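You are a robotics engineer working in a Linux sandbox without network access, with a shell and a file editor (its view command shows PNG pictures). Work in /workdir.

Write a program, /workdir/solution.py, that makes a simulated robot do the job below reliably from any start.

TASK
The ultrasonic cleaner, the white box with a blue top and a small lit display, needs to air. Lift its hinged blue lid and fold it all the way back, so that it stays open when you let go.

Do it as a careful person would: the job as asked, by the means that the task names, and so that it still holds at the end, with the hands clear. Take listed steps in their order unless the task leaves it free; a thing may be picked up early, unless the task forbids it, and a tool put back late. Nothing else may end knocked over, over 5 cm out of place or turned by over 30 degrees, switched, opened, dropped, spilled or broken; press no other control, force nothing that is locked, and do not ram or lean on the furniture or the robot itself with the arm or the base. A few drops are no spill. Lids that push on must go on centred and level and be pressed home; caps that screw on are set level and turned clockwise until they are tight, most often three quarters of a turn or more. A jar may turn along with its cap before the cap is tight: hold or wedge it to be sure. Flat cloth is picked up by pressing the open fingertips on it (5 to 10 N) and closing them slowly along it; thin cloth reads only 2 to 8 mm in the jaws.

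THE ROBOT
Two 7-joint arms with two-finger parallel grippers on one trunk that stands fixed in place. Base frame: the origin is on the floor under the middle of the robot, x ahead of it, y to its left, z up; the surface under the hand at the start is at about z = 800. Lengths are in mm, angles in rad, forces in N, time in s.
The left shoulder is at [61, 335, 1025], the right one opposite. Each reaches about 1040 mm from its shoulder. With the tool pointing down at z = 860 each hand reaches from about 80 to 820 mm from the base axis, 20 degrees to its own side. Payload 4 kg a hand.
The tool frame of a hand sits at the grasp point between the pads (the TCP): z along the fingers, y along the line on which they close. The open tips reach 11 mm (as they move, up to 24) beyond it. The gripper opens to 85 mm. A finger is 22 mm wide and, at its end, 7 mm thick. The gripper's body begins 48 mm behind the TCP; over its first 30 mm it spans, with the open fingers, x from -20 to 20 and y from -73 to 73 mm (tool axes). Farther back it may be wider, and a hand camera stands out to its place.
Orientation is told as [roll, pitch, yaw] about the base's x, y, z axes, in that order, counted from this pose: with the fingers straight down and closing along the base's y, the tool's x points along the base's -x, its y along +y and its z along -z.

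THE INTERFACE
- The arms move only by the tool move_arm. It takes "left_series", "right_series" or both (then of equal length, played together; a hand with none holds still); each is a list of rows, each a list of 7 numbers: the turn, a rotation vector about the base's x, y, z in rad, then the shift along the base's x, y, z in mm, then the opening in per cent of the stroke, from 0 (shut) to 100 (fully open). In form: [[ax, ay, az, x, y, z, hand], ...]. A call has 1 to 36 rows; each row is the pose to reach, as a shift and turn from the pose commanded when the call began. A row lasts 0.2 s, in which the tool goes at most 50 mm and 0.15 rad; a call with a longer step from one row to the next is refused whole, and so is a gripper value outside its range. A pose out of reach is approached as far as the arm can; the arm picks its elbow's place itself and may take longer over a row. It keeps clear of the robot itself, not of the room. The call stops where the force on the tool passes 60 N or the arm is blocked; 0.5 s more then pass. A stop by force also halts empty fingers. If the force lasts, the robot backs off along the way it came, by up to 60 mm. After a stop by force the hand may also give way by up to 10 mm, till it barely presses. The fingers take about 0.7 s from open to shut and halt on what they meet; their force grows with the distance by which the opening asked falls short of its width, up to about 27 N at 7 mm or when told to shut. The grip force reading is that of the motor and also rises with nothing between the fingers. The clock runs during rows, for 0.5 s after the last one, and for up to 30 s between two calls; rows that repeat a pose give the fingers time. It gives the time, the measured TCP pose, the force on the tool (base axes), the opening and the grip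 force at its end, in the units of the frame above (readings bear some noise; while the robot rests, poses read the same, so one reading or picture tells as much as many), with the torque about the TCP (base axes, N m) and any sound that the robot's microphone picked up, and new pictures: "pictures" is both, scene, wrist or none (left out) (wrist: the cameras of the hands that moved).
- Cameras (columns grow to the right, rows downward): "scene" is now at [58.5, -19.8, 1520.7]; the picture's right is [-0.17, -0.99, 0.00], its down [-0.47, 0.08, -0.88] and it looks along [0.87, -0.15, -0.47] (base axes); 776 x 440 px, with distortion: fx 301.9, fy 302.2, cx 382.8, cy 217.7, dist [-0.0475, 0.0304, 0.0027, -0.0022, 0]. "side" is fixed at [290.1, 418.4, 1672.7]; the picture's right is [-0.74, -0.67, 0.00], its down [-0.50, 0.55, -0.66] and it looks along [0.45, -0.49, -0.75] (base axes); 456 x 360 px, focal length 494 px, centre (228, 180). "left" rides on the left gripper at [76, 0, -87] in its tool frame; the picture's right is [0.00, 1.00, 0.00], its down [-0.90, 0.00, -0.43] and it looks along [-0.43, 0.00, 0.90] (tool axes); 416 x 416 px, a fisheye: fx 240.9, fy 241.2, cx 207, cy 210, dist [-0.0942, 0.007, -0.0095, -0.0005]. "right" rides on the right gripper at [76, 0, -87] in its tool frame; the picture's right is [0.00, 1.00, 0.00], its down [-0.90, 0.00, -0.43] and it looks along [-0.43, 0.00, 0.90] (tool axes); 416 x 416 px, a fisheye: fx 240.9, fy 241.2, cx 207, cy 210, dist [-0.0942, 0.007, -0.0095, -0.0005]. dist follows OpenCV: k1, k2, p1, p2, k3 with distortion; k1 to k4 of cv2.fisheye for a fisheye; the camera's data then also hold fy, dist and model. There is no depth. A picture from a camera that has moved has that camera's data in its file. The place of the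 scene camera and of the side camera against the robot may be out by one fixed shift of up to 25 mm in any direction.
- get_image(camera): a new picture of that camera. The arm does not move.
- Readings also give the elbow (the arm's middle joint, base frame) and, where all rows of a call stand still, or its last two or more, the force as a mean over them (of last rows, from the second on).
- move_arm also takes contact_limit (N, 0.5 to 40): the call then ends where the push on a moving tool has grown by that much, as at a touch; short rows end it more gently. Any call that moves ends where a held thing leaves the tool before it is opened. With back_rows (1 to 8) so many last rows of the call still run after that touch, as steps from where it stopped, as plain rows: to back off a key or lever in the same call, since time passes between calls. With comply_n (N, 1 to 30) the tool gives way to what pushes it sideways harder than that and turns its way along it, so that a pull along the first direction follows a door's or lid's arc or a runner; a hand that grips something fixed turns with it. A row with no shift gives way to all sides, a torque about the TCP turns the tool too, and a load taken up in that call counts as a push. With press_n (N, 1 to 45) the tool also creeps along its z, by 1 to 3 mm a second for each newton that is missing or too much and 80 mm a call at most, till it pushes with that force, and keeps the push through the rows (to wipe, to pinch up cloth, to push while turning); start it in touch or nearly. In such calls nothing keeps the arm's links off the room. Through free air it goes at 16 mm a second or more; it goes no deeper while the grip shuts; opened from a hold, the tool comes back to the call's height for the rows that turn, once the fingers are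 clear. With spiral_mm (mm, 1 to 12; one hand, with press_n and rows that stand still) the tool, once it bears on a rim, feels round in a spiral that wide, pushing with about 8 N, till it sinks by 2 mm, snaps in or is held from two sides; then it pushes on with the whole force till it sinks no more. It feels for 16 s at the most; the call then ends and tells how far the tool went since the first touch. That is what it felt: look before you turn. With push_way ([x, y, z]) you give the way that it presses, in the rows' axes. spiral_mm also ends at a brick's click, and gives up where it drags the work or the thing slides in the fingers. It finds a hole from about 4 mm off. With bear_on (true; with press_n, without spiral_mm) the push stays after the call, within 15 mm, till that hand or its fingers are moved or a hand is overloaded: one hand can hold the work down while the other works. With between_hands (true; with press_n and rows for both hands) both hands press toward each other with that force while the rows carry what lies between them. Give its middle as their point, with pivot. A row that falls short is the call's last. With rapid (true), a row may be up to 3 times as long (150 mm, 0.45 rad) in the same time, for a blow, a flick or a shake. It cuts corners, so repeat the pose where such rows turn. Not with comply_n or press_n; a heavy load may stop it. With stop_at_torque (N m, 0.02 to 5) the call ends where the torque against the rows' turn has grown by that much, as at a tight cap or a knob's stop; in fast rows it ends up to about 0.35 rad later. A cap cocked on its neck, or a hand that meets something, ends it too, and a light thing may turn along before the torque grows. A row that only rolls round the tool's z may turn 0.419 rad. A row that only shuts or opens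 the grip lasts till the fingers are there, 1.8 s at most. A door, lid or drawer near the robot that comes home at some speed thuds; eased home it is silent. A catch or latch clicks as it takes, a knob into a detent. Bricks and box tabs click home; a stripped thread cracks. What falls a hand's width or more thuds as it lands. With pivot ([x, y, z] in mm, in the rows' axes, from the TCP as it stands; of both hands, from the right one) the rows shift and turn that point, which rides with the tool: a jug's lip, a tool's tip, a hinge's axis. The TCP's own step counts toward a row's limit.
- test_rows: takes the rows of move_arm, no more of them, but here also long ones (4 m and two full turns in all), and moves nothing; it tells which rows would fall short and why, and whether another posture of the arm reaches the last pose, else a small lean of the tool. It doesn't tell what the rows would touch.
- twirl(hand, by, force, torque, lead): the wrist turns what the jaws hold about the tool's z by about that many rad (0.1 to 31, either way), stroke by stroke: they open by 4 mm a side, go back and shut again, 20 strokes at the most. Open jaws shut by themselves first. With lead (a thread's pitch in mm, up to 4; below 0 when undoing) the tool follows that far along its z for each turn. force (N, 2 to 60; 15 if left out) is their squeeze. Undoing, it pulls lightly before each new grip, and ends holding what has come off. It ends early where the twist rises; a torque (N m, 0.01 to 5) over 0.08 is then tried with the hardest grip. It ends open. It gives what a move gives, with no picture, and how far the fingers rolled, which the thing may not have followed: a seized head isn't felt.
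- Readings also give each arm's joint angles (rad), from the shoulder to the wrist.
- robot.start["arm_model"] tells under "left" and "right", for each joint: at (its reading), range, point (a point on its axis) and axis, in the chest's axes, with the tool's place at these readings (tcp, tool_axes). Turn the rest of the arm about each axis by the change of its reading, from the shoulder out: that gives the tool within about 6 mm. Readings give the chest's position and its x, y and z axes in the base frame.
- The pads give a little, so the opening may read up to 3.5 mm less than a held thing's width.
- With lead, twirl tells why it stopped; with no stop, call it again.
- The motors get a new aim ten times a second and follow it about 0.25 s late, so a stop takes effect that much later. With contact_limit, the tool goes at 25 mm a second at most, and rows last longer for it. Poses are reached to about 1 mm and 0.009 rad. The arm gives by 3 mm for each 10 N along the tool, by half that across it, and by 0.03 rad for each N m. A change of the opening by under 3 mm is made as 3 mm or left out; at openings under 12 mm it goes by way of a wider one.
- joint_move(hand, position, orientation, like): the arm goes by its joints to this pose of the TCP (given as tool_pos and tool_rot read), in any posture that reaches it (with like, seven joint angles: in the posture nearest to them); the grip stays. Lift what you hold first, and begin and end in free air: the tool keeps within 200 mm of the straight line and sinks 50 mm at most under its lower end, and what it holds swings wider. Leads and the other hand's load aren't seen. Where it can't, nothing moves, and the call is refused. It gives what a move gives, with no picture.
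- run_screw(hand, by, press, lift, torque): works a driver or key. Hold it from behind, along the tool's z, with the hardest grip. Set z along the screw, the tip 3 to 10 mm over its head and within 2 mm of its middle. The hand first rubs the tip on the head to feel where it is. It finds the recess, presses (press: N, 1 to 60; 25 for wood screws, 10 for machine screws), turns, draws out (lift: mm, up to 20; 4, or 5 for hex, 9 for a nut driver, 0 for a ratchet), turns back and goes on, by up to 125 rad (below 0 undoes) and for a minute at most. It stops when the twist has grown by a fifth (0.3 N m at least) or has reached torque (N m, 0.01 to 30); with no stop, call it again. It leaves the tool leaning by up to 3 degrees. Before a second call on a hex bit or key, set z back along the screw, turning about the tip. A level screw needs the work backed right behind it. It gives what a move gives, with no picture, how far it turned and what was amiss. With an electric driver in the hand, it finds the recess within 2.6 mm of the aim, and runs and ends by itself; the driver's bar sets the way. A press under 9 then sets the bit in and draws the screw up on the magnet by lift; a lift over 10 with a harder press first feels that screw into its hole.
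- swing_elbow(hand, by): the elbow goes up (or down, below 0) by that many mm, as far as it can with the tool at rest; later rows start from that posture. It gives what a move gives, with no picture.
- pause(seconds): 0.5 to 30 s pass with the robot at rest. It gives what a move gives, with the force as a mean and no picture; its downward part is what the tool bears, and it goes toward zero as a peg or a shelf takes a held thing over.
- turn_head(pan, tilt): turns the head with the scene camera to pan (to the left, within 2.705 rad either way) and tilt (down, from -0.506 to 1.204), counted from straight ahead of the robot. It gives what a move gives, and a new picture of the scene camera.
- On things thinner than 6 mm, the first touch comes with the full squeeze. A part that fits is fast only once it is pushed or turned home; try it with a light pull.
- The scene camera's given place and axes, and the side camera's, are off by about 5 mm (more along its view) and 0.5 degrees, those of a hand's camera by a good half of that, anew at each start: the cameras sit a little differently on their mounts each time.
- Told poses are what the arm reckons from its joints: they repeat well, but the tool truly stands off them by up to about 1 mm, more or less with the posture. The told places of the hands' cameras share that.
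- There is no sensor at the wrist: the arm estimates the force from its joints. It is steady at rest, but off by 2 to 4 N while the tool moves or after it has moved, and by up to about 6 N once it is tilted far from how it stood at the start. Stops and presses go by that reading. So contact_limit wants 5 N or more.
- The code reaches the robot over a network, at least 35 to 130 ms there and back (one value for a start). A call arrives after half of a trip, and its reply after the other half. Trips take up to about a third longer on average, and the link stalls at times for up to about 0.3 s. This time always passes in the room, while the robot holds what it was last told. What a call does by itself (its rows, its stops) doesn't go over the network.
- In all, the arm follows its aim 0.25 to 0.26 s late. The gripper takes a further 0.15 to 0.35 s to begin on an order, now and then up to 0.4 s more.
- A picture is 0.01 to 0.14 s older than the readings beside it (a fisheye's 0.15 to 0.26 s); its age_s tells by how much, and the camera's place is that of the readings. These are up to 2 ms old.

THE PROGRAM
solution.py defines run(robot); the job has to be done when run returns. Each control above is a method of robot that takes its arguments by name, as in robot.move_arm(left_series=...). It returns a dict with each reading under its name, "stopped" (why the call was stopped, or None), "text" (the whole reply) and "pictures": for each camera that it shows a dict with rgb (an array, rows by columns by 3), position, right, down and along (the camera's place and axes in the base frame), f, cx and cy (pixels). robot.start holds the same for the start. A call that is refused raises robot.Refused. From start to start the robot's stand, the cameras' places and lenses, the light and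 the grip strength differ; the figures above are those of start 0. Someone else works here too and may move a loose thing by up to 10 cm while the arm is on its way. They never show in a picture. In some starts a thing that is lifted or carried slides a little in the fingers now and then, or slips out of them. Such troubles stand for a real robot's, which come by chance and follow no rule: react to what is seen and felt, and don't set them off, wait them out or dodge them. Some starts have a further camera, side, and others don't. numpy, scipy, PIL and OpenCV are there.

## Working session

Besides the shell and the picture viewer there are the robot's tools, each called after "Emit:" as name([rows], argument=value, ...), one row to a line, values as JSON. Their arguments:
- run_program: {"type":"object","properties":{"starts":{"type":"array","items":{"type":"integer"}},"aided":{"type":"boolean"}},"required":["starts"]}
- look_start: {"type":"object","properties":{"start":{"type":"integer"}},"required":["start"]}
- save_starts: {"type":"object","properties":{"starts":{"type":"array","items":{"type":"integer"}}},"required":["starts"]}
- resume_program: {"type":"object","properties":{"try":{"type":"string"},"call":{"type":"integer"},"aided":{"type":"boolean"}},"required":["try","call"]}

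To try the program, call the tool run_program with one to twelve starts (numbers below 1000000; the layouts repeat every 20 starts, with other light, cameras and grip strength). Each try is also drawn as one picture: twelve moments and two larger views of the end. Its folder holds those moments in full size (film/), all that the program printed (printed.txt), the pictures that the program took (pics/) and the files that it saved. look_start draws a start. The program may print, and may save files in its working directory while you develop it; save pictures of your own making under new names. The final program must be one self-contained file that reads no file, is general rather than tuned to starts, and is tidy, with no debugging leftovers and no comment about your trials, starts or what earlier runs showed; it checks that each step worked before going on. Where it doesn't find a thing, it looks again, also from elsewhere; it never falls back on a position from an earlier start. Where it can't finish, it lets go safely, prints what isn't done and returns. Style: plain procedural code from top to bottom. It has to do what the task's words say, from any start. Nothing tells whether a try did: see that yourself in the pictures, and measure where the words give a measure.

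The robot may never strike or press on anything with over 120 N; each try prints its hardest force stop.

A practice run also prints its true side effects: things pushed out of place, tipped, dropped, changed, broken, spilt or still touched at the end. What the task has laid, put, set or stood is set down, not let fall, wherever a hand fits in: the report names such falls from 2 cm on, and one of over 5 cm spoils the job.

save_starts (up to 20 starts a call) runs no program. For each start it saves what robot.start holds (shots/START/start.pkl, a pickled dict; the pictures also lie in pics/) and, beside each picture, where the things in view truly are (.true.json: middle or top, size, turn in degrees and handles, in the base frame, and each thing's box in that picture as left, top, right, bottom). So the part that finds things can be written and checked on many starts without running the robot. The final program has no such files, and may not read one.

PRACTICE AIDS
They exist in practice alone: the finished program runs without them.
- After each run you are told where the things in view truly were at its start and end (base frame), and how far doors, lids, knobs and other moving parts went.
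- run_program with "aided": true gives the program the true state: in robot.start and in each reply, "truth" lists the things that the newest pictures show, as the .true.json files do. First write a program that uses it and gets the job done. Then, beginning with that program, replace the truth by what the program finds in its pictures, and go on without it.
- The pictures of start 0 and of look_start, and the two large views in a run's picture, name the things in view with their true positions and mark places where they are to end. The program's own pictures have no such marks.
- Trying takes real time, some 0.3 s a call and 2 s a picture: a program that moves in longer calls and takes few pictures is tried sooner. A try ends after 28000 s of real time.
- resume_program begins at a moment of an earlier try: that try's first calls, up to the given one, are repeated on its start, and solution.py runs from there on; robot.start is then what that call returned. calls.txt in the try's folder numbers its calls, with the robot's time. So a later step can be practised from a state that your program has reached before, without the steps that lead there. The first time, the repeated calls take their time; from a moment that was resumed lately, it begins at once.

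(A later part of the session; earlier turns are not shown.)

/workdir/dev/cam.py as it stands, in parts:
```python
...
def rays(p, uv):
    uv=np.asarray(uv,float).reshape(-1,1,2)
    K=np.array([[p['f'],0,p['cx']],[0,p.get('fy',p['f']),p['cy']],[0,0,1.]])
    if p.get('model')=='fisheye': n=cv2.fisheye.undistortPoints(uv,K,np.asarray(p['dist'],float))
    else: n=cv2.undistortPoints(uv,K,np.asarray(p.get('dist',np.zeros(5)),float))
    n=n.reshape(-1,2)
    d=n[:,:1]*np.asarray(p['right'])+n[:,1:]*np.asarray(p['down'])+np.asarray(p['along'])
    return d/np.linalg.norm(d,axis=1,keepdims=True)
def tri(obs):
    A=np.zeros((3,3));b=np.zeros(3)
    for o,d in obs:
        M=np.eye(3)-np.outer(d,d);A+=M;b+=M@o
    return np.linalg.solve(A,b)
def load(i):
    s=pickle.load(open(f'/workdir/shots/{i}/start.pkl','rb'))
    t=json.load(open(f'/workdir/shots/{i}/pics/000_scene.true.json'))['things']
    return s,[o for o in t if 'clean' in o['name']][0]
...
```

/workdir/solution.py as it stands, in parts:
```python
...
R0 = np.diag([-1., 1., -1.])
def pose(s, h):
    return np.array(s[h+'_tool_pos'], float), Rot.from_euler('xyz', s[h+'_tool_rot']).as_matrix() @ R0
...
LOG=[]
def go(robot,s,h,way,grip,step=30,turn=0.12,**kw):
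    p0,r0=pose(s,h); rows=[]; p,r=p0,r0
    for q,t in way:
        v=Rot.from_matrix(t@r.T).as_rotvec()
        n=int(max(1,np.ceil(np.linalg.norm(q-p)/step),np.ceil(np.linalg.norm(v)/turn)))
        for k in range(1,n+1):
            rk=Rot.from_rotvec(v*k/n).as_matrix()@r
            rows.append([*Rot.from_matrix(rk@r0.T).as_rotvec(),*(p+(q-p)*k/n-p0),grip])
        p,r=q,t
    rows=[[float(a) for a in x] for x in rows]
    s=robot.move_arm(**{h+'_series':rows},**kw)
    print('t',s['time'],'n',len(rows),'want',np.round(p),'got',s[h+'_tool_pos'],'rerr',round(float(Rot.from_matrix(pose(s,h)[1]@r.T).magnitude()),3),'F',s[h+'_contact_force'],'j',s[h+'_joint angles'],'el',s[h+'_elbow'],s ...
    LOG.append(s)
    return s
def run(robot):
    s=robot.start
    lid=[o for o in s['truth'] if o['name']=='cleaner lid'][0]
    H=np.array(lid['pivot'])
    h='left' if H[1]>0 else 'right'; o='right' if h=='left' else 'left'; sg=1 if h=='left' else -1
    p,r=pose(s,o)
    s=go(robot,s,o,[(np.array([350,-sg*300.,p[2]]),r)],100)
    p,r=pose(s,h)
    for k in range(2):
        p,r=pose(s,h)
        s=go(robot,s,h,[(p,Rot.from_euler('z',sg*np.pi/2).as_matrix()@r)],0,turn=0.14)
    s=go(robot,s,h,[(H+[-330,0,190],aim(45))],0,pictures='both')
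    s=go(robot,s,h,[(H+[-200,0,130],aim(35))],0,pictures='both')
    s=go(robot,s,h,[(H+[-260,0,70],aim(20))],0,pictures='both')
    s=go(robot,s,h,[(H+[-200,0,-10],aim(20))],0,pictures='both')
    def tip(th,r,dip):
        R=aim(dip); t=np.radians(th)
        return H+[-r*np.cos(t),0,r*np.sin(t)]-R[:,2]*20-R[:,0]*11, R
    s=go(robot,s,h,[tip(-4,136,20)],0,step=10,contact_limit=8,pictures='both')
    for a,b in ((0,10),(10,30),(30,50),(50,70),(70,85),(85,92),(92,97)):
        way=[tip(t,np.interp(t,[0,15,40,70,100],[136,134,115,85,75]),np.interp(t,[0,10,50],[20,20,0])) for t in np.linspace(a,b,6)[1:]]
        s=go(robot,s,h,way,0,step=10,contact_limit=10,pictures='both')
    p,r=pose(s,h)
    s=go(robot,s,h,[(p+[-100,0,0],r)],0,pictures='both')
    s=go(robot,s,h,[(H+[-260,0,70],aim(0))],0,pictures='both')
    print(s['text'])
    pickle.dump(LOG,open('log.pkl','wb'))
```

View /workdir/dev/w.png

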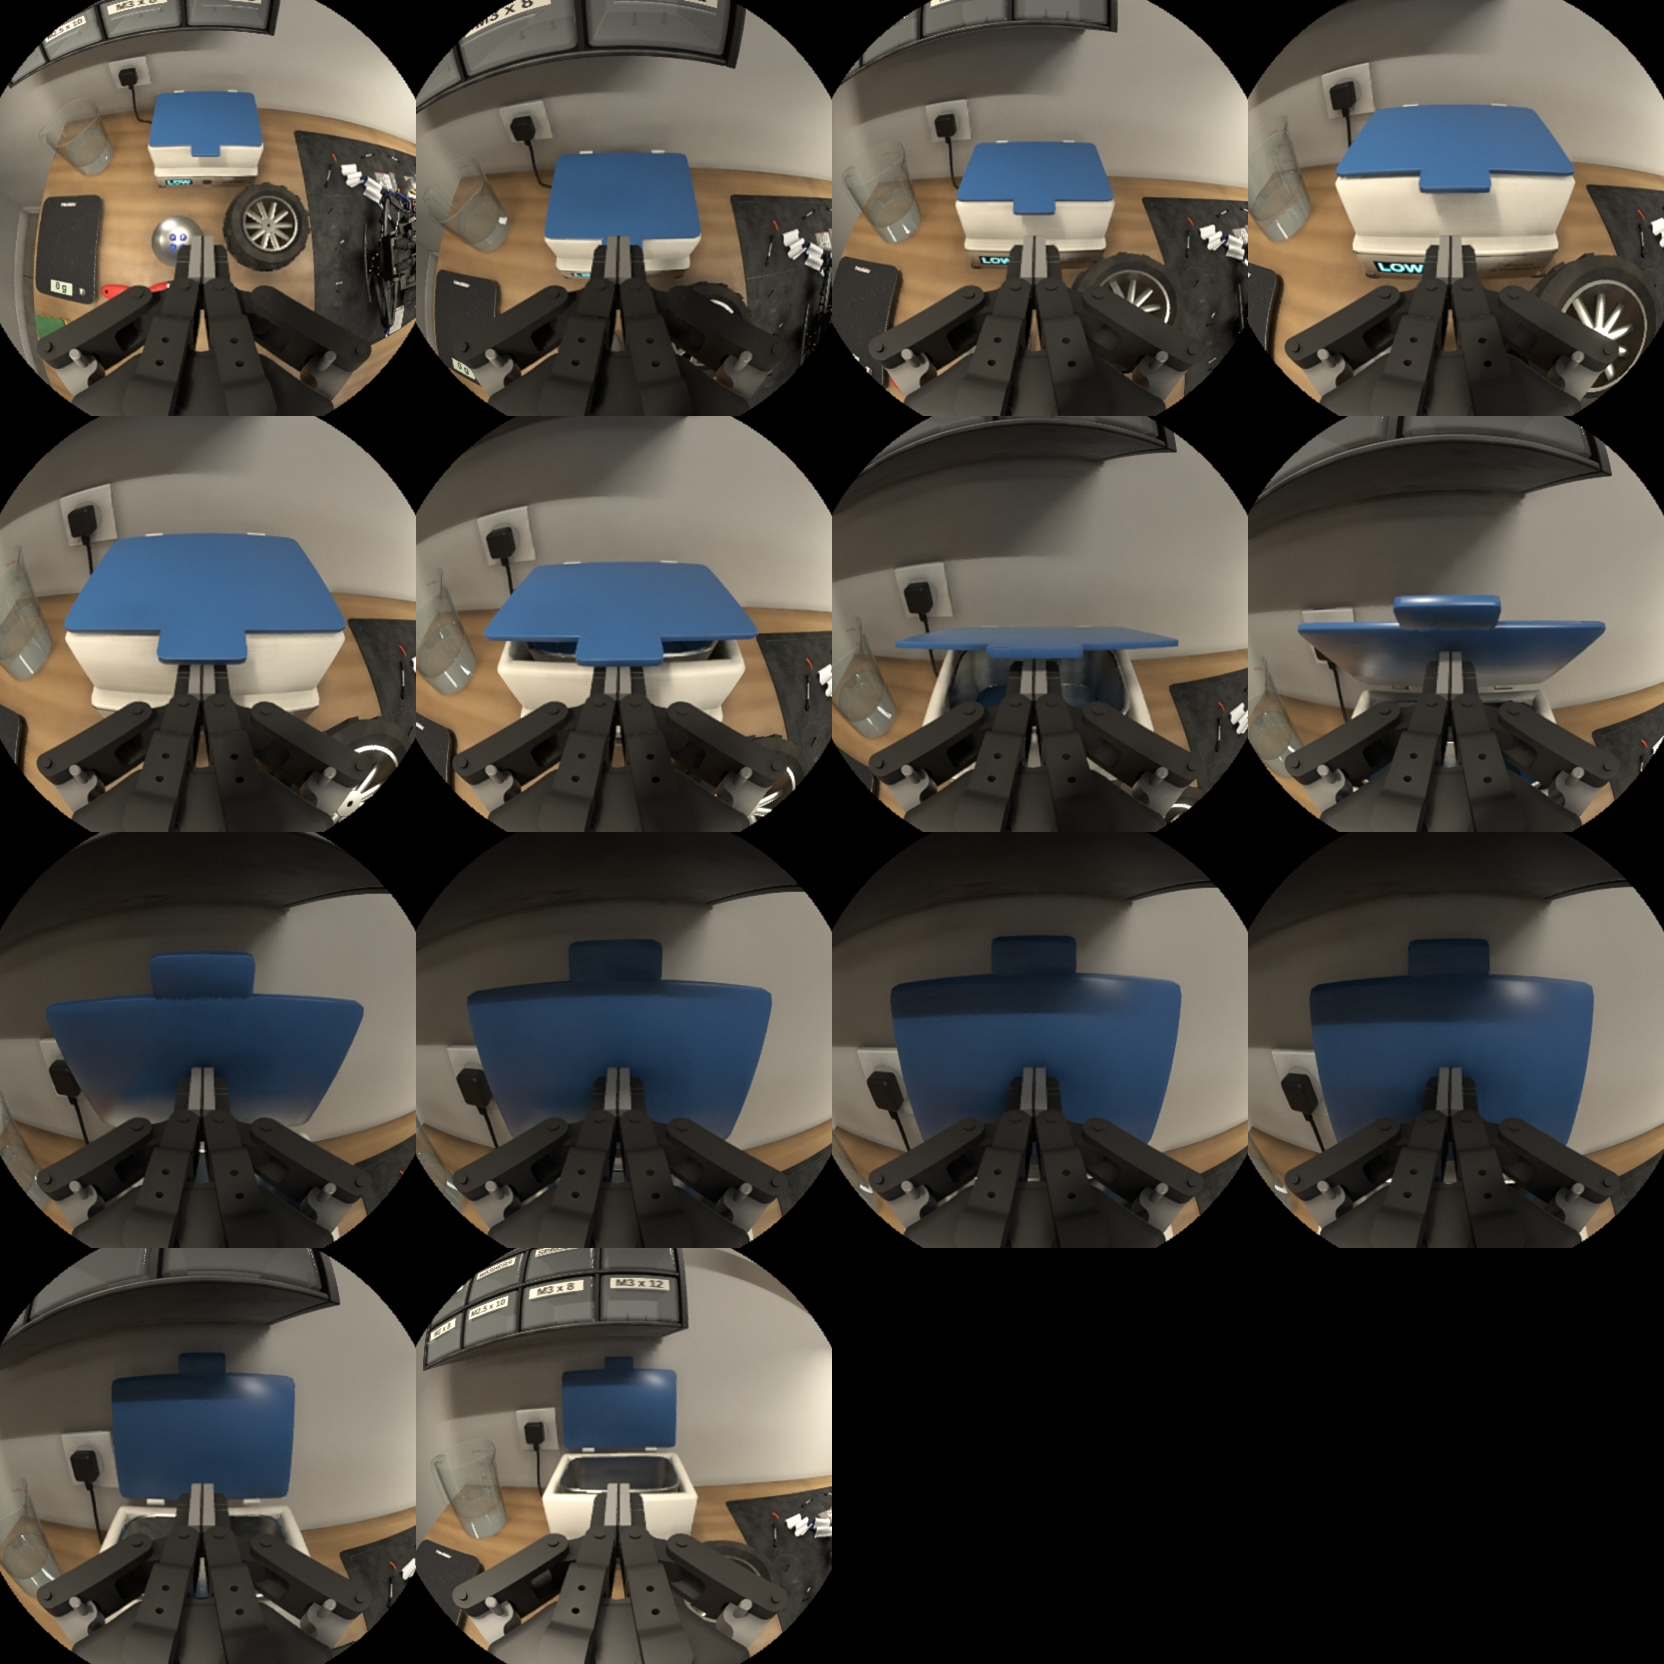

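```bash
cd /workdir/dev; cat > kin.py <<'E'
import numpy as np
from scipy.spatial.transform import Rotation as Rot
from scipy.optimize import least_squares
def fk(m,q):
    R=np.eye(3);t=np.zeros(3);pts=[]
    for a,p,ax,qq in zip(m['at'],m['point'],m['axis'],q):
        p=np.array(p);pts.append(R@p+t)
        Rj=Rot.from_rotvec(np.array(ax)/np.linalg.norm(ax)*(qq-a)).as_matrix()
        t=R@(p-Rj@p)+t;R=R@Rj
    C=np.array([0,0,1025.])
    return R@np.array(m['tcp'])+t+C,R@np.array(m['tool_axes']).T,np.array(pts)+C
def aim(dip, yaw=0.):
    d=np.radians(dip)
    z=np.array([np.cos(d),0,-np.sin(d)]); x=np.array([np.sin(d),0,np.cos(d)])
    return Rot.from_euler('z',yaw,degrees=True).as_matrix()@np.stack([x,np.cross(z,x),z],1)
def ik(m,p,R,q0,j3):
    def f(q):
        a,b,_=fk(m,q)
        return np.r_[(a-p)/100,Rot.from_matrix(b@R.T).as_rotvec(),0.1*(q[2]-j3)]
    r=least_squares(f,q0);return r.x,r.cost
E
python3 -c "
from cam import *
from kin import *
L=pickle.load(open('../runs/002_start0/log.pkl','rb'))
P=[s['pictures']['left'] for s in L if 'left' in s.get('pictures',{})]
print(len(P))
obs=[(12,(337,55)),(13,(272,79)),(2,(284,30)),(1,(321,67)),(0,(274,34))]
print('cab corner',tri([(P[k]['position'],rays(P[k],uv)[0]) for k,uv in obs]))
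for s in L[-6:]:
    print([ (o['centre'],o.get('tilt'),o.get('foot_top_z'),o.get('now')) for o in s['truth'] if o['name'] in('ultrasonic cleaner','cleaner lid')])
np.set_printoptions(precision=2,suppress=True,linewidth=200)
s,_=load(0)
for h,sg in (('left',1),('right',-1)):
  m=s['arm_model'][h]
  for y in (0,100,200):
   for j3 in (0,-0.6):
    q=np.array([.6,.7,-.3,1.5,-1.2,-.7,.8])
    print(h,y,j3)
    for x,z,d in ((640,1080,35),(720,1000,25),(838,900,27),(870,970,10),(985,972,0),(800,985,0)):
        q,c=ik(m,np.array([x,sg*y,z]),aim(d),q,j3)
        print('   ',x,z,d,q,round(c,5),fk(m,q)[2][3].round())
  
"
```

```text
14
cab corner [ 921.53446478  -29.18731177 1097.63727443]
[([978.0, 50.0, 982.0], None, None, 73.5), ([922.0, 50.0, 856.0], 0, [800.0, 912.0], None)]
[([995.0, 50.0, 985.0], None, None, 87.8), ([922.0, 50.0, 856.0], 0, [800.0, 912.0], None)]
[([1006.0, 50.0, 984.0], None, None, 96.7), ([922.0, 50.0, 856.0], 0, [800.0, 912.0], None)]
[([1012.0, 50.0, 983.0], None, None, 100.0), ([923.0, 50.0, 857.0], 1, [800.0, 914.0], None)]
[([1009.0, 50.0, 983.0], None, None, 99.7), ([922.0, 50.0, 856.0], 0, [800.0, 912.0], None)]
[([1009.0, 50.0, 983.0], None, None, 99.7), ([922.0, 50.0, 856.0], 0, [800.0, 912.0], None)]
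left 0 0
    640 1080 35 [ 0.79  0.46  0.    1.6  -1.96 -0.68  1.54] 0.0 [ 195.  202. 1403.]
    720 1000 25 [ 0.71  0.71  0.    1.62 -1.31 -0.66  0.89] 0.0 [ 270.  155. 1345.]
    838 900 27 [ 0.58  1.03 -0.    1.24 -1.31 -0.53  0.98] 0.0 [ 364.  137. 1243.]
    870 970 10 [ 0.58  1.06  0.    1.23 -0.91 -0.74  0.65] 0.0 [ 371.  134. 1231.]
    985 972 0 [ 0.49  1.38  0.    0.62 -0.9  -0.64  0.79] 0.0 [ 427.  140. 1104.]
    800 985 0 [ 0.65  1.03  0.    1.5  -0.75 -1.09  0.41] 0.0 [ 350.  115. 1242.]
left 0 -0.6
    640 1080 35 [ 0.4   0.53 -0.6   1.58 -1.7  -0.93  1.44] 0.0 [ 256.  254. 1389.]
    720 1000 25 [ 0.36  0.8  -0.6   1.6  -1.16 -0.99  1.04] 0.0 [ 343.  231. 1321.]
    838 900 27 [ 0.3   1.12 -0.6   1.23 -1.06 -0.86  1.18] 0.0 [ 422.  224. 1211.]
    870 970 10 [ 0.3   1.15 -0.6   1.22 -0.7  -1.    0.96] 0.0 [ 428.  223. 1198.]
    985 972 0 [ 0.35  1.44 -0.6   0.61 -0.52 -0.78  1.03] 0.0 [ 454.  194. 1082.]
    800 985 0 [ 0.32  1.14 -0.6   1.48 -0.52 -1.34  0.76] 0.0 [ 423.  215. 1204.]
left 100 0
    640 1080 35 [ 0.61  0.32 -0.    1.81 -1.84 -0.51  1.49] 0.0 [ 172.  258. 1424.]
    720 1000 25 [ 0.54  0.61 -0.    1.83 -0.97 -0.6   0.63] 0.0 [ 269.  211. 1370.]
    838 900 27 [ 0.43  0.94  0.    1.46 -0.9  -0.49  0.64] 0.0 [ 372.  194. 1272.]
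    870 970 10 [ 0.42  0.98  0.    1.45 -0.63 -0.77  0.4 ] 0.0 [ 380.  191. 1261.]
    985 972 0 [ 0.36  1.26  0.    0.93 -0.57 -0.7   0.46] 0.0 [ 437.  196. 1154.]
    800 985 0 [ 0.49  0.96 -0.    1.71 -0.54 -1.16  0.23] 0.0 [ 368.  173. 1265.]
left 100 -0.6
    640 1080 35 [ 0.17  0.39 -0.6   1.79 -1.66 -0.72  1.43] 0.0 [ 215.  310. 1416.]
    720 1000 25 [ 0.15  0.7  -0.6   1.81 -1.   -0.89  0.9 ] 0.0 [ 327.  297. 1349.]
    838 900 27 [ 0.11  1.04 -0.6   1.44 -0.88 -0.79  1.03] 0.0 [ 421.  298. 1240.]
    870 970 10 [ 0.11  1.08 -0.6   1.43 -0.55 -0.99  0.82] 0.0 [ 428.  297. 1227.]
    985 972 0 [ 0.14  1.34 -0.6   0.91 -0.34 -0.83  0.84] 0.0 [ 466.  278. 1124.]
    800 985 0 [ 0.12  1.08 -0.6   1.69 -0.38 -1.36  0.65] 0.0 [ 427.  291. 1227.]
left 200 0
    640 1080 35 [ 0.38  0.22  0.    1.95 -1.7  -0.31  1.49] 0.0 [ 148.  301. 1436.]
    720 1000 25 [ 0.33  0.54  0.    1.97 -0.58 -0.56  0.36] 0.0 [ 267.  265. 1386.]
    838 900 27 [ 0.25  0.89 -0.    1.6  -0.5  -0.48  0.33] 0.0 [ 378.  254. 1290.]
    870 970 10 [ 0.25  0.93  0.    1.59 -0.35 -0.79  0.21] 0.0 [ 387.  252. 1278.]
    985 972 0 [ 0.21  1.2   0.    1.09 -0.31 -0.74  0.23] 0.0 [ 445.  255. 1178.]
    800 985 0 [ 0.29  0.93  0.    1.85 -0.31 -1.22  0.11] 0.0 [ 384.  239. 1278.]
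left 200 -0.6
    640 1080 35 [-0.11  0.28 -0.6   1.94 -1.6  -0.48  1.45] 0.0 [ 170.  349. 1431.]
    720 1000 25 [-0.09  0.63 -0.6   1.96 -0.77 -0.77  0.77] 0.0 [ 304.  358. 1366.]
    838 900 27 [-0.09  1.   -0.6   1.58 -0.69 -0.72  0.92] 0.0 [ 409.  369. 1257.]
    870 970 10 [-0.09  1.03 -0.6   1.57 -0.37 -0.94  0.7 ] 0.0 [ 418.  370. 1243.]
    985 972 0 [-0.04  1.29 -0.6   1.07 -0.17 -0.82  0.69] 0.0 [ 463.  353. 1146.]
    800 985 0 [-0.1   1.05 -0.6   1.83 -0.21 -1.34  0.57] 0.0 [ 420.  371. 1239.]
right 0 0
    640 1080 35 [ 0.79  0.46  0.    1.6  -1.96 -0.68  1.54] 0.0 [ 194. -202. 1403.]
    720 1000 25 [ 0.71  0.71  0.    1.62 -1.31 -0.66  0.89] 0.0 [ 270. -155. 1345.]
    838 900 27 [ 0.58  1.03  0.    1.24 -1.31 -0.53  0.98] 0.0 [ 364. -137. 1243.]
    870 970 10 [ 0.58  1.06 -0.    1.23 -0.91 -0.75  0.65] 0.0 [ 371. -134. 1231.]
    985 972 0 [ 0.49  1.38  0.    0.62 -0.9  -0.64  0.79] 0.0 [ 427. -140. 1104.]
    800 985 0 [ 0.65  1.03  0.    1.5  -0.75 -1.09  0.41] 0.0 [ 350. -115. 1242.]
right 0 -0.6
    640 1080 35 [ 0.4   0.53 -0.6   1.58 -1.7  -0.93  1.44] 0.0 [ 256. -254. 1389.]
    720 1000 25 [ 0.36  0.8  -0.6   1.6  -1.16 -0.99  1.04] 0.0 [ 343. -231. 1321.]
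    838 900 27 [ 0.3   1.12 -0.6   1.23 -1.06 -0.86  1.18] 0.0 [ 422. -224. 1211.]
    870 970 10 [ 0.3   1.15 -0.6   1.22 -0.7  -1.    0.96] 0.0 [ 428. -223. 1198.]
    985 972 0 [ 0.35  1.44 -0.6   0.61 -0.52 -0.78  1.03] 0.0 [ 454. -194. 1082.]
    800 985 0 [ 0.32  1.14 -0.6   1.48 -0.52 -1.34  0.76] 0.0 [ 423. -215. 1204.]
right 100 0
    640 1080 35 [ 0.61  0.32 -0.    1.81 -1.84 -0.51  1.49] 0.0 [ 172. -258. 1424.]
    720 1000 25 [ 0.54  0.61 -0.    1.83 -0.97 -0.6   0.63] 0.0 [ 269. -211. 1370.]
    838 900 27 [ 0.43  0.94  0.    1.46 -0.9  -0.49  0.63] 0.0 [ 372. -194. 1272.]
    870 970 10 [ 0.42  0.98 -0.    1.45 -0.63 -0.77  0.4 ] 0.0 [ 380. -191. 1261.]
    985 972 0 [ 0.36  1.26  0.    0.93 -0.57 -0.7   0.46] 0.0 [ 437. -196. 1154.]
    800 985 0 [ 0.49  0.96  0.    1.71 -0.54 -1.16  0.23] 0.0 [ 368. -173. 1265.]
right 100 -0.6
    640 1080 35 [ 0.17  0.39 -0.6   1.79 -1.66 -0.72  1.43] 0.0 [ 215. -310. 1416.]
    720 1000 25 [ 0.15  0.7  -0.6   1.82 -1.   -0.89  0.9 ] 0.0 [ 327. -297. 1349.]
    838 900 27 [ 0.11  1.04 -0.6   1.44 -0.88 -0.79  1.03] 0.0 [ 420. -298. 1240.]
    870 970 10 [ 0.11  1.08 -0.6   1.43 -0.55 -0.99  0.82] 0.0 [ 428. -297. 1227.]
    985 972 0 [ 0.14  1.34 -0.6   0.91 -0.34 -0.83  0.84] 0.0 [ 466. -278. 1124.]
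    800 985 0 [ 0.12  1.08 -0.6   1.69 -0.38 -1.36  0.65] 0.0 [ 427. -291. 1227.]
right 200 0
    640 1080 35 [ 0.38  0.22 -0.    1.95 -1.7  -0.31  1.49] 0.0 [ 148. -301. 1435.]
    720 1000 25 [ 0.33  0.54 -0.    1.97 -0.58 -0.56  0.36] 0.0 [ 267. -265. 1385.]
    838 900 27 [ 0.25  0.89 -0.    1.6  -0.5  -0.48  0.33] 0.0 [ 378. -254. 1290.]
    870 970 10 [ 0.25  0.93 -0.    1.59 -0.35 -0.79  0.21] 0.0 [ 387. -252. 1278.]
    985 972 0 [ 0.21  1.2  -0.    1.09 -0.31 -0.74  0.23] 0.0 [ 445. -255. 1178.]
    800 985 0 [ 0.29  0.93 -0.    1.85 -0.31 -1.22  0.11] 0.0 [ 384. -239. 1278.]
right 200 -0.6
    640 1080 35 [-0.11  0.28 -0.6   1.94 -1.6  -0.48  1.45] 0.0 [ 170. -348. 1431.]
    720 1000 25 [-0.09  0.63 -0.6   1.96 -0.77 -0.77  0.77] 0.0 [ 304. -358. 1366.]
    838 900 27 [-0.09  1.   -0.6   1.58 -0.69 -0.72  0.92] 0.0 [ 409. -369. 1257.]
    870 970 10 [-0.09  1.03 -0.6   1.57 -0.37 -0.94  0.7 ] 0.0 [ 418. -370. 1243.]
    985 972 0 [-0.04  1.29 -0.6   1.07 -0.17 -0.82  0.69] 0.0 [ 463. -353. 1146.]
    800 985 0 [-0.1   1.05 -0.6   1.83 -0.21 -1.34  0.57] 0.0 [ 420. -371. 1239.]
```

```bash
cd /workdir; python3 - <<'E'
src=open('solution.py').read()
head=src[:src.index('def run(robot):')]
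head=head.replace("[ (o['now']) for o in s.get('truth',[]) if o['name']=='cleaner lid'][:1]","[ (o.get('now'),o['centre'],o.get('foot_top_z')) for o in s.get('truth',[]) if o['name'] in ('cleaner lid','ultrasonic cleaner')]")
open('dev/head.py','w').write(head)
open('solution.py','w').write(head+'''
def run(robot):
    s=robot.start
    lid=[o for o in s['truth'] if o['name']=='cleaner lid'][0]
    H=np.array(lid['pivot'])
    h='left' if H[1]>0 else 'right'; o='right' if h=='left' else 'left'; sg=1 if h=='left' else -1
    p,r=pose(s,o)
    s=go(robot,s,o,[(np.array([350,-sg*250.,p[2]]),r)],100)
    s=robot.joint_move(hand=h,position=[float(a) for a in H+[-330,0,180]],orientation=[float(a) for a in Rot.from_matrix(aim(35)@R0.T).as_euler('xyz')],like=[0.2,0.45,-0.6,1.7,-1.6,-0.8,1.4])
    print(s['text'])
    s=go(robot,s,h,[(H+[-330,0,180],aim(35))],0,pictures='both')
    s=go(robot,s,h,[(H+[-250,0,60],aim(27))],0,pictures='wrist')
    s=go(robot,s,h,[(H+[-200,0,-12],aim(27))],0,pictures='wrist')
    def tip(th,r,dip):
        R=aim(dip); t=np.radians(th)
        return H+[-r*np.cos(t),0,r*np.sin(t)]-R[:,2]*20-R[:,0]*11, R
    s=go(robot,s,h,[tip(-6,136,27)],0,step=10,contact_limit=8,pictures='wrist')
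    def arc(t): return tip(t,np.interp(t,[0,15,40,70,100],[136,134,112,80,70]),np.interp(t,[0,10,55],[27,27,0]))
    for a,b in ((-6,15),(15,50),(50,40),(40,75),(75,65),(65,88),(88,80),(80,90)):
        s=go(robot,s,h,[arc(t) for t in np.linspace(a,b,8)[1:]],0,step=10,contact_limit=10,pictures='wrist')
    p,r=arc(90)
    for k in range(1,12):
        s=go(robot,s,h,[(p+[1.5*k,0,0],r)]*3,0,pictures='wrist')
        print('   torque',s[h+'_torque'])
    for k in range(10,4,-1):
        s=go(robot,s,h,[(p+[1.5*k,0,0],r)]*3,0,pictures='wrist')
    p,r=pose(s,h)
    s=go(robot,s,h,[(p+[-100,0,0],r)],0,pictures='both')
    s=go(robot,s,h,[(H+[-260,0,70],aim(0))],0,pictures='both')
    pickle.dump(LOG,open('log.pkl','wb'))
''')
E
```

```text
(no output)
```

Emit:
run_program(starts=[1], aided=true)

```text
start 1: the program ran to its end; ended at 57 s after 33 calls; force stops 0; side effects: none; picture: runs/003_start1/film.png
truly, at the start (base frame, mm): cleaner lid middle [926.0, -100.0, 917.0], turned to -0.0 degrees (shut 0.0, open 100.0); sponge middle [530.0, 220.0, 816.0]; spare 56-tooth spur gear middle [600.0, -240.0, 804.0], turned -90.0 degrees; spare 58-tooth spur gear middle [620.0, -160.0, 804.0], turned -90.0 degrees; rear right wheel hub middle [513.0, -484.0, 854.0], turned to 0.0 degrees (shut 0.0, open 360.0); kitchen scale tare button middle [634.0, 135.0, 819.0], slid to -0.0 (shut 0.0, open 2.0)
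truly, at the end (base frame, mm): cleaner lid middle [1011.0, -100.0, 983.0], turned to 99.8 degrees (shut 0.0, open 100.0); truck wheel middle [755.0, -200.0, 843.0], turned -90.0 degrees; wheel nut middle [731.0, -59.0, 808.0], turned -90.0 degrees; wheel nut middle [749.0, -59.0, 808.0], turned -90.0 degrees; steel parts dish middle [740.0, -50.0, 810.0], turned -90.0 degrees; wheel nut middle [731.0, -41.0, 808.0], turned -90.0 degrees; wheel nut middle [749.0, -41.0, 808.0], turned -90.0 degrees; cleaner start key middle [850.0, -102.0, 824.0], slid to -0.0 (shut 0.0, open 2.0); paint brush middle [645.0, -20.0, 808.0], turned -88.0 degrees; spare 58-tooth spur gear middle [620.0, -160.0, 804.0], turned -90.0 degrees; ultrasonic cleaner middle [923.0, -100.0, 856.0], turned -90.0 degrees; spare 56-tooth spur gear middle [600.0, -240.0, 804.0], turned -90.0 degrees; bottom right small parts cabinet drawer middle [985.0, -125.0, 1129.0], slid to 0.0 (shut 0.0, open 125.0); bottom third small parts cabinet drawer middle [985.0, -28.0, 1129.0], slid to 0.0 (shut 0.0, open 125.0); kitchen scale tare button middle [634.0, 135.0, 819.0], slid to -0.0 (shut 0.0, open 2.0); 12 mm socket screw middle [797.0, -356.0, 804.0], turned -90.0 degrees
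truly, parts that move: cleaner lid turns from 0 (shut) to 100 (open) degrees: -0 at the start, -0 to 100 on the way, 99.8 at the end; rear right wheel hub turns from 0 (shut) to 360 (open) degrees: 0 at the start, 0 to 0 on the way, 0 at the end; kitchen scale tare button slides from 0 (shut) to 2 (open) mm: -0 at the start, -0 to -0 on the way, -0 at the end; bottom right small parts cabinet drawer slides from 0 (shut) to 125 (open) mm: 0 at the start, 0 to 0 on the way, 0 at the end; cleaner start key slides from 0 (shut) to 2 (open) mm: -0 at the start, -0 to -0 on the way, -0 at the end; bottom third small parts cabinet drawer slides from 0 (shut) to 125 (open) mm: 0 at the start, 0 to 0 on the way, 0 at the end; third right small parts cabinet drawer slides from 0 (shut) to 125 (open) mm: 0 at the start, 0 to 0 on the way, 0 at the end; third third small parts cabinet drawer slides from 0 (shut) to 125 (open) mm: 0 at the start, 0 to 0 on the way, 0 at the end
])] []
   torque [0.51, 0.05, 0.17]
t 47.6 n 3 want [ 992. -100.  977.] got [992.3, -99.6, 977.8] rerr 0.005 F [-4.6, 1.6, 1.1] j [0.213, 1.309, -0.393, 0.874, -0.433, -0.766, 0.716] el [458.0, -250.0, 1136.1] None [(100.0, [1022.0, -100.0, 982.0], None), (None, [927.0, -100.0, 860.0], [800.0, 921.0])] []
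   torque [0.54, -0.14, 0.2]
t 48.7 n 3 want [ 991. -100.  977.] got [991.2, -99.7, 978.2] rerr 0.005 F [-4.1, 1.5, 0.8] j [0.211, 1.299, -0.393, 0.887, -0.438, -0.759, 0.724] el [457.1, -251.0, 1140.0] None [(100.0, [1020.0, -100.0, 982.0], None), (None, [926.0, -100.0, 860.0], [800.0, 920.0])] []
t 49.9 n 3 want [ 990. -100.  977.] got [989.9, -100.0, 978.1] rerr 0.0 F [-2.7, 0.2, 1.7] j [0.213, 1.299, -0.393, 0.89, -0.443, -0.77, 0.724] el [457.0, -249.9, 1140.1] None [(100.0, [1019.0, -100.0, 982.0], None), (None, [926.0, -100.0, 859.0], [800.0, 919.0])] []
t 51.0 n 3 want [ 988. -100.  977.] got [987.4, -100.4, 978.1] rerr 0.0 F [-2.6, 1.2, 2.4] j [0.211, 1.293, -0.393, 0.904, -0.44, -0.778, 0.717] el [456.2, -251.0, 1142.0] None [(100.0, [1017.0, -100.0, 983.0], None), (None, [925.0, -100.0, 858.0], [800.0, 917.0])] []
t 52.2 n 3 want [ 986. -100.  977.] got [987.2, -100.6, 977.7] rerr 0.008 F [-2.7, 0.6, 2.4] j [0.213, 1.295, -0.391, 0.904, -0.44, -0.782, 0.717] el [456.1, -250.1, 1142.2] None [(100.0, [1016.0, -100.0, 983.0], None), (None, [925.0, -100.0, 858.0], [800.0, 917.0])] []
t 53.3 n 3 want [ 985. -100.  977.] got [984.5, -100.8, 977.4] rerr 0.007 F [-3.9, 0.5, 3.8] j [0.211, 1.292, -0.391, 0.92, -0.428, -0.796, 0.705] el [455.8, -251.0, 1143.0] None [(100.0, [1014.0, -100.0, 983.0], None), (None, [924.0, -100.0, 857.0], [800.0, 915.0])] []
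t 54.5 n 3 want [ 984. -100.  977.] got [983.6, -100.8, 977.0] rerr 0.006 F [-2.9, -1.3, 2.6] j [0.206, 1.285, -0.391, 0.934, -0.422, -0.787, 0.703] el [456.2, -252.9, 1146.1] None [(100.0, [1013.0, -100.0, 983.0], None), (None, [924.0, -100.0, 857.0], [800.0, 914.0])] []
t 55.8 n 4 want [ 884. -101.  977.] got [885.0, -101.0, 973.7] rerr 0.006 F [1.2, -1.0, 0.9] j [0.185, 1.133, -0.426, 1.395, -0.389, -1.087, 0.597] el [435.2, -266.2, 1204.9] None [(99.8, [1011.0, -100.0, 983.0], None), (None, [923.0, -100.0, 856.0], [800.0, 912.0])] []
t 57.4 n 5 want [ 736. -100.  985.] got [736.5, -99.9, 985.0] rerr 0.001 F [0.6, -0.2, 0.5] j [0.223, 0.997, -0.499, 1.894, -0.464, -1.489, 0.506] el [404.0, -258.1, 1256.0] None [(99.8, [1011.0, -100.0, 983.0], None), (None, [923.0, -100.0, 856.0], [800.0, 912.0])] []
```

```bash
cd /workdir; cat runs/003_start1/printed.txt | sed -e 's/rerr [0-9.]* //' | cut -c1-330
```

```text
t 1.7 n 5 want [ 350.  250. 1159.] got [349.5, 249.8, 1158.9] F [0.6, -1.3, 1.9] j [0.354, -0.037, 0.086, 1.532, 0.002, 1.641, 2.873] el [48.0, 340.0, 1445.0] None [(-0.0, [926.0, -100.0, 917.0], None)] []
time: 9.4
left_tool_pos: [349.8, 249.4, 1158.9]
left_tool_rot: [0.0, -0.002, 0.0]
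left_contact_force: [0.1, -0.3, 1.6]
left_torque: [-0.08, -0.02, 0.06]
left_finger_gap: 85.0
left_gripper_force: 0.1
left_joint angles: [0.356, -0.035, 0.084, 1.532, 0.003, 1.642, 2.871]
left_elbow: [48.9, 339.9, 1444.9]
right_tool_pos: [666.0, -99.7, 1094.8]
right_tool_rot: [0.002, 0.957, -3.138]
right_contact_force: [0.0, 0.6, 1.7]
right_torque: [0.04, 0.18, -0.06]
right_finger_gap: 85.0
right_gripper_force: 0.0
right_joint angles: [0.117, 0.428, -0.651, 1.695, -1.716, -0.74, 1.545]
right_elbow: [229.9, -316.9, 1409.1]
chest position: [0.1, 0.0, 1024.8]
chest axes: [[1.0, 0.0, 0.0], [0.0, 1.0, 0.0], [0.0, 0.0, 1.0]]
head pan, tilt: [-0.286, 0.764]
t 10.7 n 1 want [ 666. -100. 1095.] got [665.9, -99.7, 1095.2] F [0.1, 0.4, 1.4] j [0.12, 0.426, -0.646, 1.7, -1.702, -0.74, 1.529] el [229.8, -316.2, 1409.9] None [(-0.0, [926.0, -100.0, 917.0], None)] []
t 12.4 n 5 want [ 746. -100.  975.] got [746.4, -100.5, 974.4] F [0.3, -1.9, 1.1] j [0.173, 0.754, -0.529, 1.731, -1.014, -0.805, 0.93] el [342.9, -287.0, 1333.9] None [(-0.0, [926.0, -100.0, 917.0], None), (None, [922.0, -100.0, 856.0], [800.0, 912.0])] []
t 13.5 n 3 want [ 796. -100.  903.] got [796.2, -100.2, 903.8] F [0.0, 0.6, 1.7] j [0.169, 0.953, -0.496, 1.6, -0.857, -0.819, 0.85] el [397.0, -278.3, 1271.0] None [(-0.0, [926.0, -100.0, 917.0], None), (None, [922.0, -100.0, 856.0], [800.0, 912.0])] []
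t 15.7 n 5 want [ 838. -100.  900.] got [837.4, -99.8, 899.7] F [0.1, -0.4, 1.2] j [0.176, 1.004, -0.457, 1.452, -0.897, -0.721, 0.939] el [408.9, -274.1, 1253.1] None [(-0.0, [926.0, -100.0, 917.0], None), (None, [922.0, -100.0, 856.0], [800.0, 912.0])] []
t 18.2 n 7 want [ 844. -100.  948.] got [843.8, -99.8, 948.1] F [0.4, 0.4, -0.4] j [0.175, 0.942, -0.466, 1.442, -0.93, -0.717, 0.986] el [395.0, -277.0, 1274.0] None [(16.3, [930.0, -100.0, 936.0], None), (None, [922.0, -100.0, 856.0], [800.0, 912.0])] []
t 21.9 n 14 want [ 910. -100.  983.] got [909.8, -100.7, 982.3] F [-0.1, -0.6, 1.2] j [0.178, 1.131, -0.447, 1.29, -0.461, -0.962, 0.688] el [434.0, -268.2, 1207.0] None [(51.7, [954.0, -100.0, 971.0], None), (None, [922.0, -100.0, 856.0], [800.0, 912.0])] []
t 23.9 n 7 want [ 889. -100.  979.] got [889.4, -99.5, 979.3] F [0.5, 0.0, 1.7] j [0.171, 1.063, -0.459, 1.37, -0.55, -0.908, 0.73] el [422.0, -273.9, 1232.1] None [(41.7, [945.0, -100.0, 962.0], None), (None, [922.0, -100.0, 856.0], [800.0, 912.0])] []
t 27.1 n 10 want [ 956. -100.  980.] got [955.1, -100.0, 980.1] F [-1.3, -0.6, 1.1] j [0.202, 1.225, -0.405, 1.079, -0.431, -0.881, 0.686] el [448.0, -257.1, 1168.9] None [(77.8, [983.0, -100.0, 983.0], None), (None, [922.0, -100.0, 856.0], [800.0, 912.0])] []
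t 29.0 n 7 want [ 940. -100.  981.] got [940.0, -100.4, 980.9] F [0.4, 0.2, 0.6] j [0.185, 1.206, -0.428, 1.155, -0.393, -0.937, 0.658] el [447.1, -264.0, 1177.1] None [(77.8, [983.0, -100.0, 983.0], None), (None, [922.0, -100.0, 856.0], [800.0, 912.0])] []
t 31.0 n 7 want [ 973. -100.  978.] got [972.9, -99.5, 977.6] F [0.9, 0.2, 0.7] j [0.199, 1.269, -0.41, 0.988, -0.408, -0.833, 0.691] el [454.0, -255.9, 1153.1] None [(91.8, [1000.0, -100.0, 985.0], None), (None, [922.0, -100.0, 856.0], [800.0, 912.0])] []
t 33.0 n 7 want [ 963. -100.  980.] got [963.7, -101.0, 980.3] F [0.9, -0.4, 1.2] j [0.201, 1.246, -0.408, 1.035, -0.422, -0.862, 0.696] el [451.0, -255.9, 1162.0] None [(92.6, [1001.0, -100.0, 985.0], None), (None, [922.0, -100.0, 856.0], [800.0, 912.0])] []
t 34.9 n 7 want [ 976. -100.  977.] got [975.8, -99.0, 977.3] F [0.3, -0.9, 1.1] j [0.204, 1.272, -0.401, 0.972, -0.415, -0.82, 0.7] el [454.3, -253.9, 1151.1] None [(94.9, [1003.0, -100.0, 984.0], None), (None, [922.0, -100.0, 856.0], [800.0, 912.0])] []
t 36.0 n 3 want [ 978. -100.  977.] got [977.1, -100.7, 977.0] F [0.2, -0.1, 1.0] j [0.201, 1.276, -0.403, 0.969, -0.41, -0.819, 0.689] el [455.1, -255.0, 1149.8] None [(96.2, [1005.0, -100.0, 984.0], None), (None, [922.0, -100.0, 856.0], [800.0, 912.0])] []
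   torque [0.38, -0.02, 0.17]
t 37.2 n 3 want [ 979. -100.  977.] got [979.7, -99.4, 977.3] F [1.3, -0.1, 2.3] j [0.209, 1.279, -0.403, 0.946, -0.442, -0.806, 0.714] el [454.9, -251.7, 1148.1] None [(99.2, [1009.0, -100.0, 983.0], None), (None, [922.0, -100.0, 856.0], [800.0, 912.0])] []
   torque [0.34, 0.13, 0.09]
t 38.4 n 3 want [ 980. -100.  977.] got [980.0, -99.9, 977.1] F [1.0, -0.4, 1.2] j [0.209, 1.283, -0.398, 0.944, -0.435, -0.81, 0.716] el [454.9, -251.8, 1146.9] None [(99.7, [1009.0, -100.0, 983.0], None), (None, [922.0, -100.0, 856.0], [800.0, 912.0])] []
   torque [0.3, 0.07, 0.16]
t 39.5 n 3 want [ 982. -100.  977.] got [980.6, -100.3, 977.1] F [-1.8, -2.2, 1.3] j [0.206, 1.281, -0.398, 0.946, -0.424, -0.801, 0.709] el [455.2, -254.1, 1148.0] None [(100.0, [1010.0, -100.0, 983.0], None), (None, [922.0, -100.0, 856.0], [800.0, 912.0])] []
   torque [0.36, 0.09, 0.25]
t 40.7 n 3 want [ 984. -100.  977.] got [983.5, -100.2, 977.0] F [-3.4, -2.1, 0.2] j [0.206, 1.286, -0.4, 0.93, -0.426, -0.791, 0.707] el [456.0, -253.0, 1145.0] None [(100.0, [1013.0, -100.0, 983.0], None), (None, [923.0, -100.0, 857.0], [800.0, 915.0])] []
   torque [0.36, -0.03, 0.25]
t 41.8 n 3 want [ 985. -100.  977.] got [984.8, -100.2, 977.1] F [-4.8, -1.4, -0.5] j [0.208, 1.29, -0.398, 0.922, -0.428, -0.787, 0.709] el [456.1, -253.0, 1144.0] None [(100.0, [1014.0, -100.0, 983.0], None), (None, [923.0, -100.0, 858.0], [800.0, 916.0])] []
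   torque [0.24, -0.11, 0.16]
t 43.0 n 3 want [ 986. -100.  977.] got [986.9, -99.4, 977.3] F [-4.4, 0.2, -1.0] j [0.215, 1.299, -0.398, 0.902, -0.44, -0.789, 0.717] el [457.0, -250.1, 1141.0] None [(100.0, [1016.0, -100.0, 983.0], None), (None, [924.0, -100.0, 859.0], [800.0, 917.0])] []
   torque [0.33, -0.21, -0.08]
t 44.1 n 3 want [ 988. -100.  977.] got [987.9, -99.6, 977.4] F [-4.5, 0.2, -0.8] j [0.215, 1.297, -0.394, 0.899, -0.449, -0.778, 0.731] el [455.9, -248.9, 1141.0] None [(100.0, [1017.0, -100.0, 983.0], None), (None, [925.0, -100.0, 859.0], [800.0, 918.0])] []
   torque [0.43, -0.2, 0.04]
t 45.3 n 3 want [ 990. -100.  977.] got [989.2, -99.0, 977.8] F [-4.3, -0.5, 0.5] j [0.211, 1.299, -0.393, 0.897, -0.426, -0.773, 0.716] el [457.0, -251.1, 1140.0] None [(100.0, [1018.0, -100.0, 982.0], None), (None, [925.0, -100.0, 859.0], [800.0, 919.0])] []
   torque [0.48, -0.04, 0.22]
t 46.4 n 3 want [ 991. -100.  977.] got [991.2, -99.6, 978.1] F [-4.1, 0.5, 1.5] j [0.215, 1.306, -0.394, 0.881, -0.436, -0.771, 0.719] el [456.8, -250.0, 1138.1] None [(100.0, [1021.0, -100.0, 982.0], None), (None, [926.0, -100.0, 860.0], [800.0, 920.0])] []
   torque [0.51, 0.05, 0.17]
t 47.6 n 3 want [ 992. -100.  977.] got [992.3, -99.6, 977.8] F [-4.6, 1.6, 1.1] j [0.213, 1.309, -0.393, 0.874, -0.433, -0.766, 0.716] el [458.0, -250.0, 1136.1] None [(100.0, [1022.0, -100.0, 982.0], None), (None, [927.0, -100.0, 860.0], [800.0, 921.0])] []
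   torque [0.54, -0.14, 0.2]
t 48.7 n 3 want [ 991. -100.  977.] got [991.2, -99.7, 978.2] F [-4.1, 1.5, 0.8] j [0.211, 1.299, -0.393, 0.887, -0.438, -0.759, 0.724] el [457.1, -251.0, 1140.0] None [(100.0, [1020.0, -100.0, 982.0], None), (None, [926.0, -100.0, 860.0], [800.0, 920.0])] []
t 49.9 n 3 want [ 990. -100.  977.] got [989.9, -100.0, 978.1] F [-2.7, 0.2, 1.7] j [0.213, 1.299, -0.393, 0.89, -0.443, -0.77, 0.724] el [457.0, -249.9, 1140.1] None [(100.0, [1019.0, -100.0, 982.0], None), (None, [926.0, -100.0, 859.0], [800.0, 919.0])] []
t 51.0 n 3 want [ 988. -100.  977.] got [987.4, -100.4, 978.1] F [-2.6, 1.2, 2.4] j [0.211, 1.293, -0.393, 0.904, -0.44, -0.778, 0.717] el [456.2, -251.0, 1142.0] None [(100.0, [1017.0, -100.0, 983.0], None), (None, [925.0, -100.0, 858.0], [800.0, 917.0])] []
t 52.2 n 3 want [ 986. -100.  977.] got [987.2, -100.6, 977.7] F [-2.7, 0.6, 2.4] j [0.213, 1.295, -0.391, 0.904, -0.44, -0.782, 0.717] el [456.1, -250.1, 1142.2] None [(100.0, [1016.0, -100.0, 983.0], None), (None, [925.0, -100.0, 858.0], [800.0, 917.0])] []
t 53.3 n 3 want [ 985. -100.  977.] got [984.5, -100.8, 977.4] F [-3.9, 0.5, 3.8] j [0.211, 1.292, -0.391, 0.92, -0.428, -0.796, 0.705] el [455.8, -251.0, 1143.0] None [(100.0, [1014.0, -100.0, 983.0], None), (None, [924.0, -100.0, 857.0], [800.0, 915.0])] []
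t 54.5 n 3 want [ 984. -100.  977.] got [983.6, -100.8, 977.0] F [-2.9, -1.3, 2.6] j [0.206, 1.285, -0.391, 0.934, -0.422, -0.787, 0.703] el [456.2, -252.9, 1146.1] None [(100.0, [1013.0, -100.0, 983.0], None), (None, [924.0, -100.0, 857.0], [800.0, 914.0])] []
t 55.8 n 4 want [ 884. -101.  977.] got [885.0, -101.0, 973.7] F [1.2, -1.0, 0.9] j [0.185, 1.133, -0.426, 1.395, -0.389, -1.087, 0.597] el [435.2, -266.2, 1204.9] None [(99.8, [1011.0, -100.0, 983.0], None), (None, [923.0, -100.0, 856.0], [800.0, 912.0])] []
t 57.4 n 5 want [ 736. -100.  985.] got [736.5, -99.9, 985.0] F [0.6, -0.2, 0.5] j [0.223, 0.997, -0.499, 1.894, -0.464, -1.489, 0.506] el [404.0, -258.1, 1256.0] None [(99.8, [1011.0, -100.0, 983.0], None), (None, [923.0, -100.0, 856.0], [800.0, 912.0])] []
```

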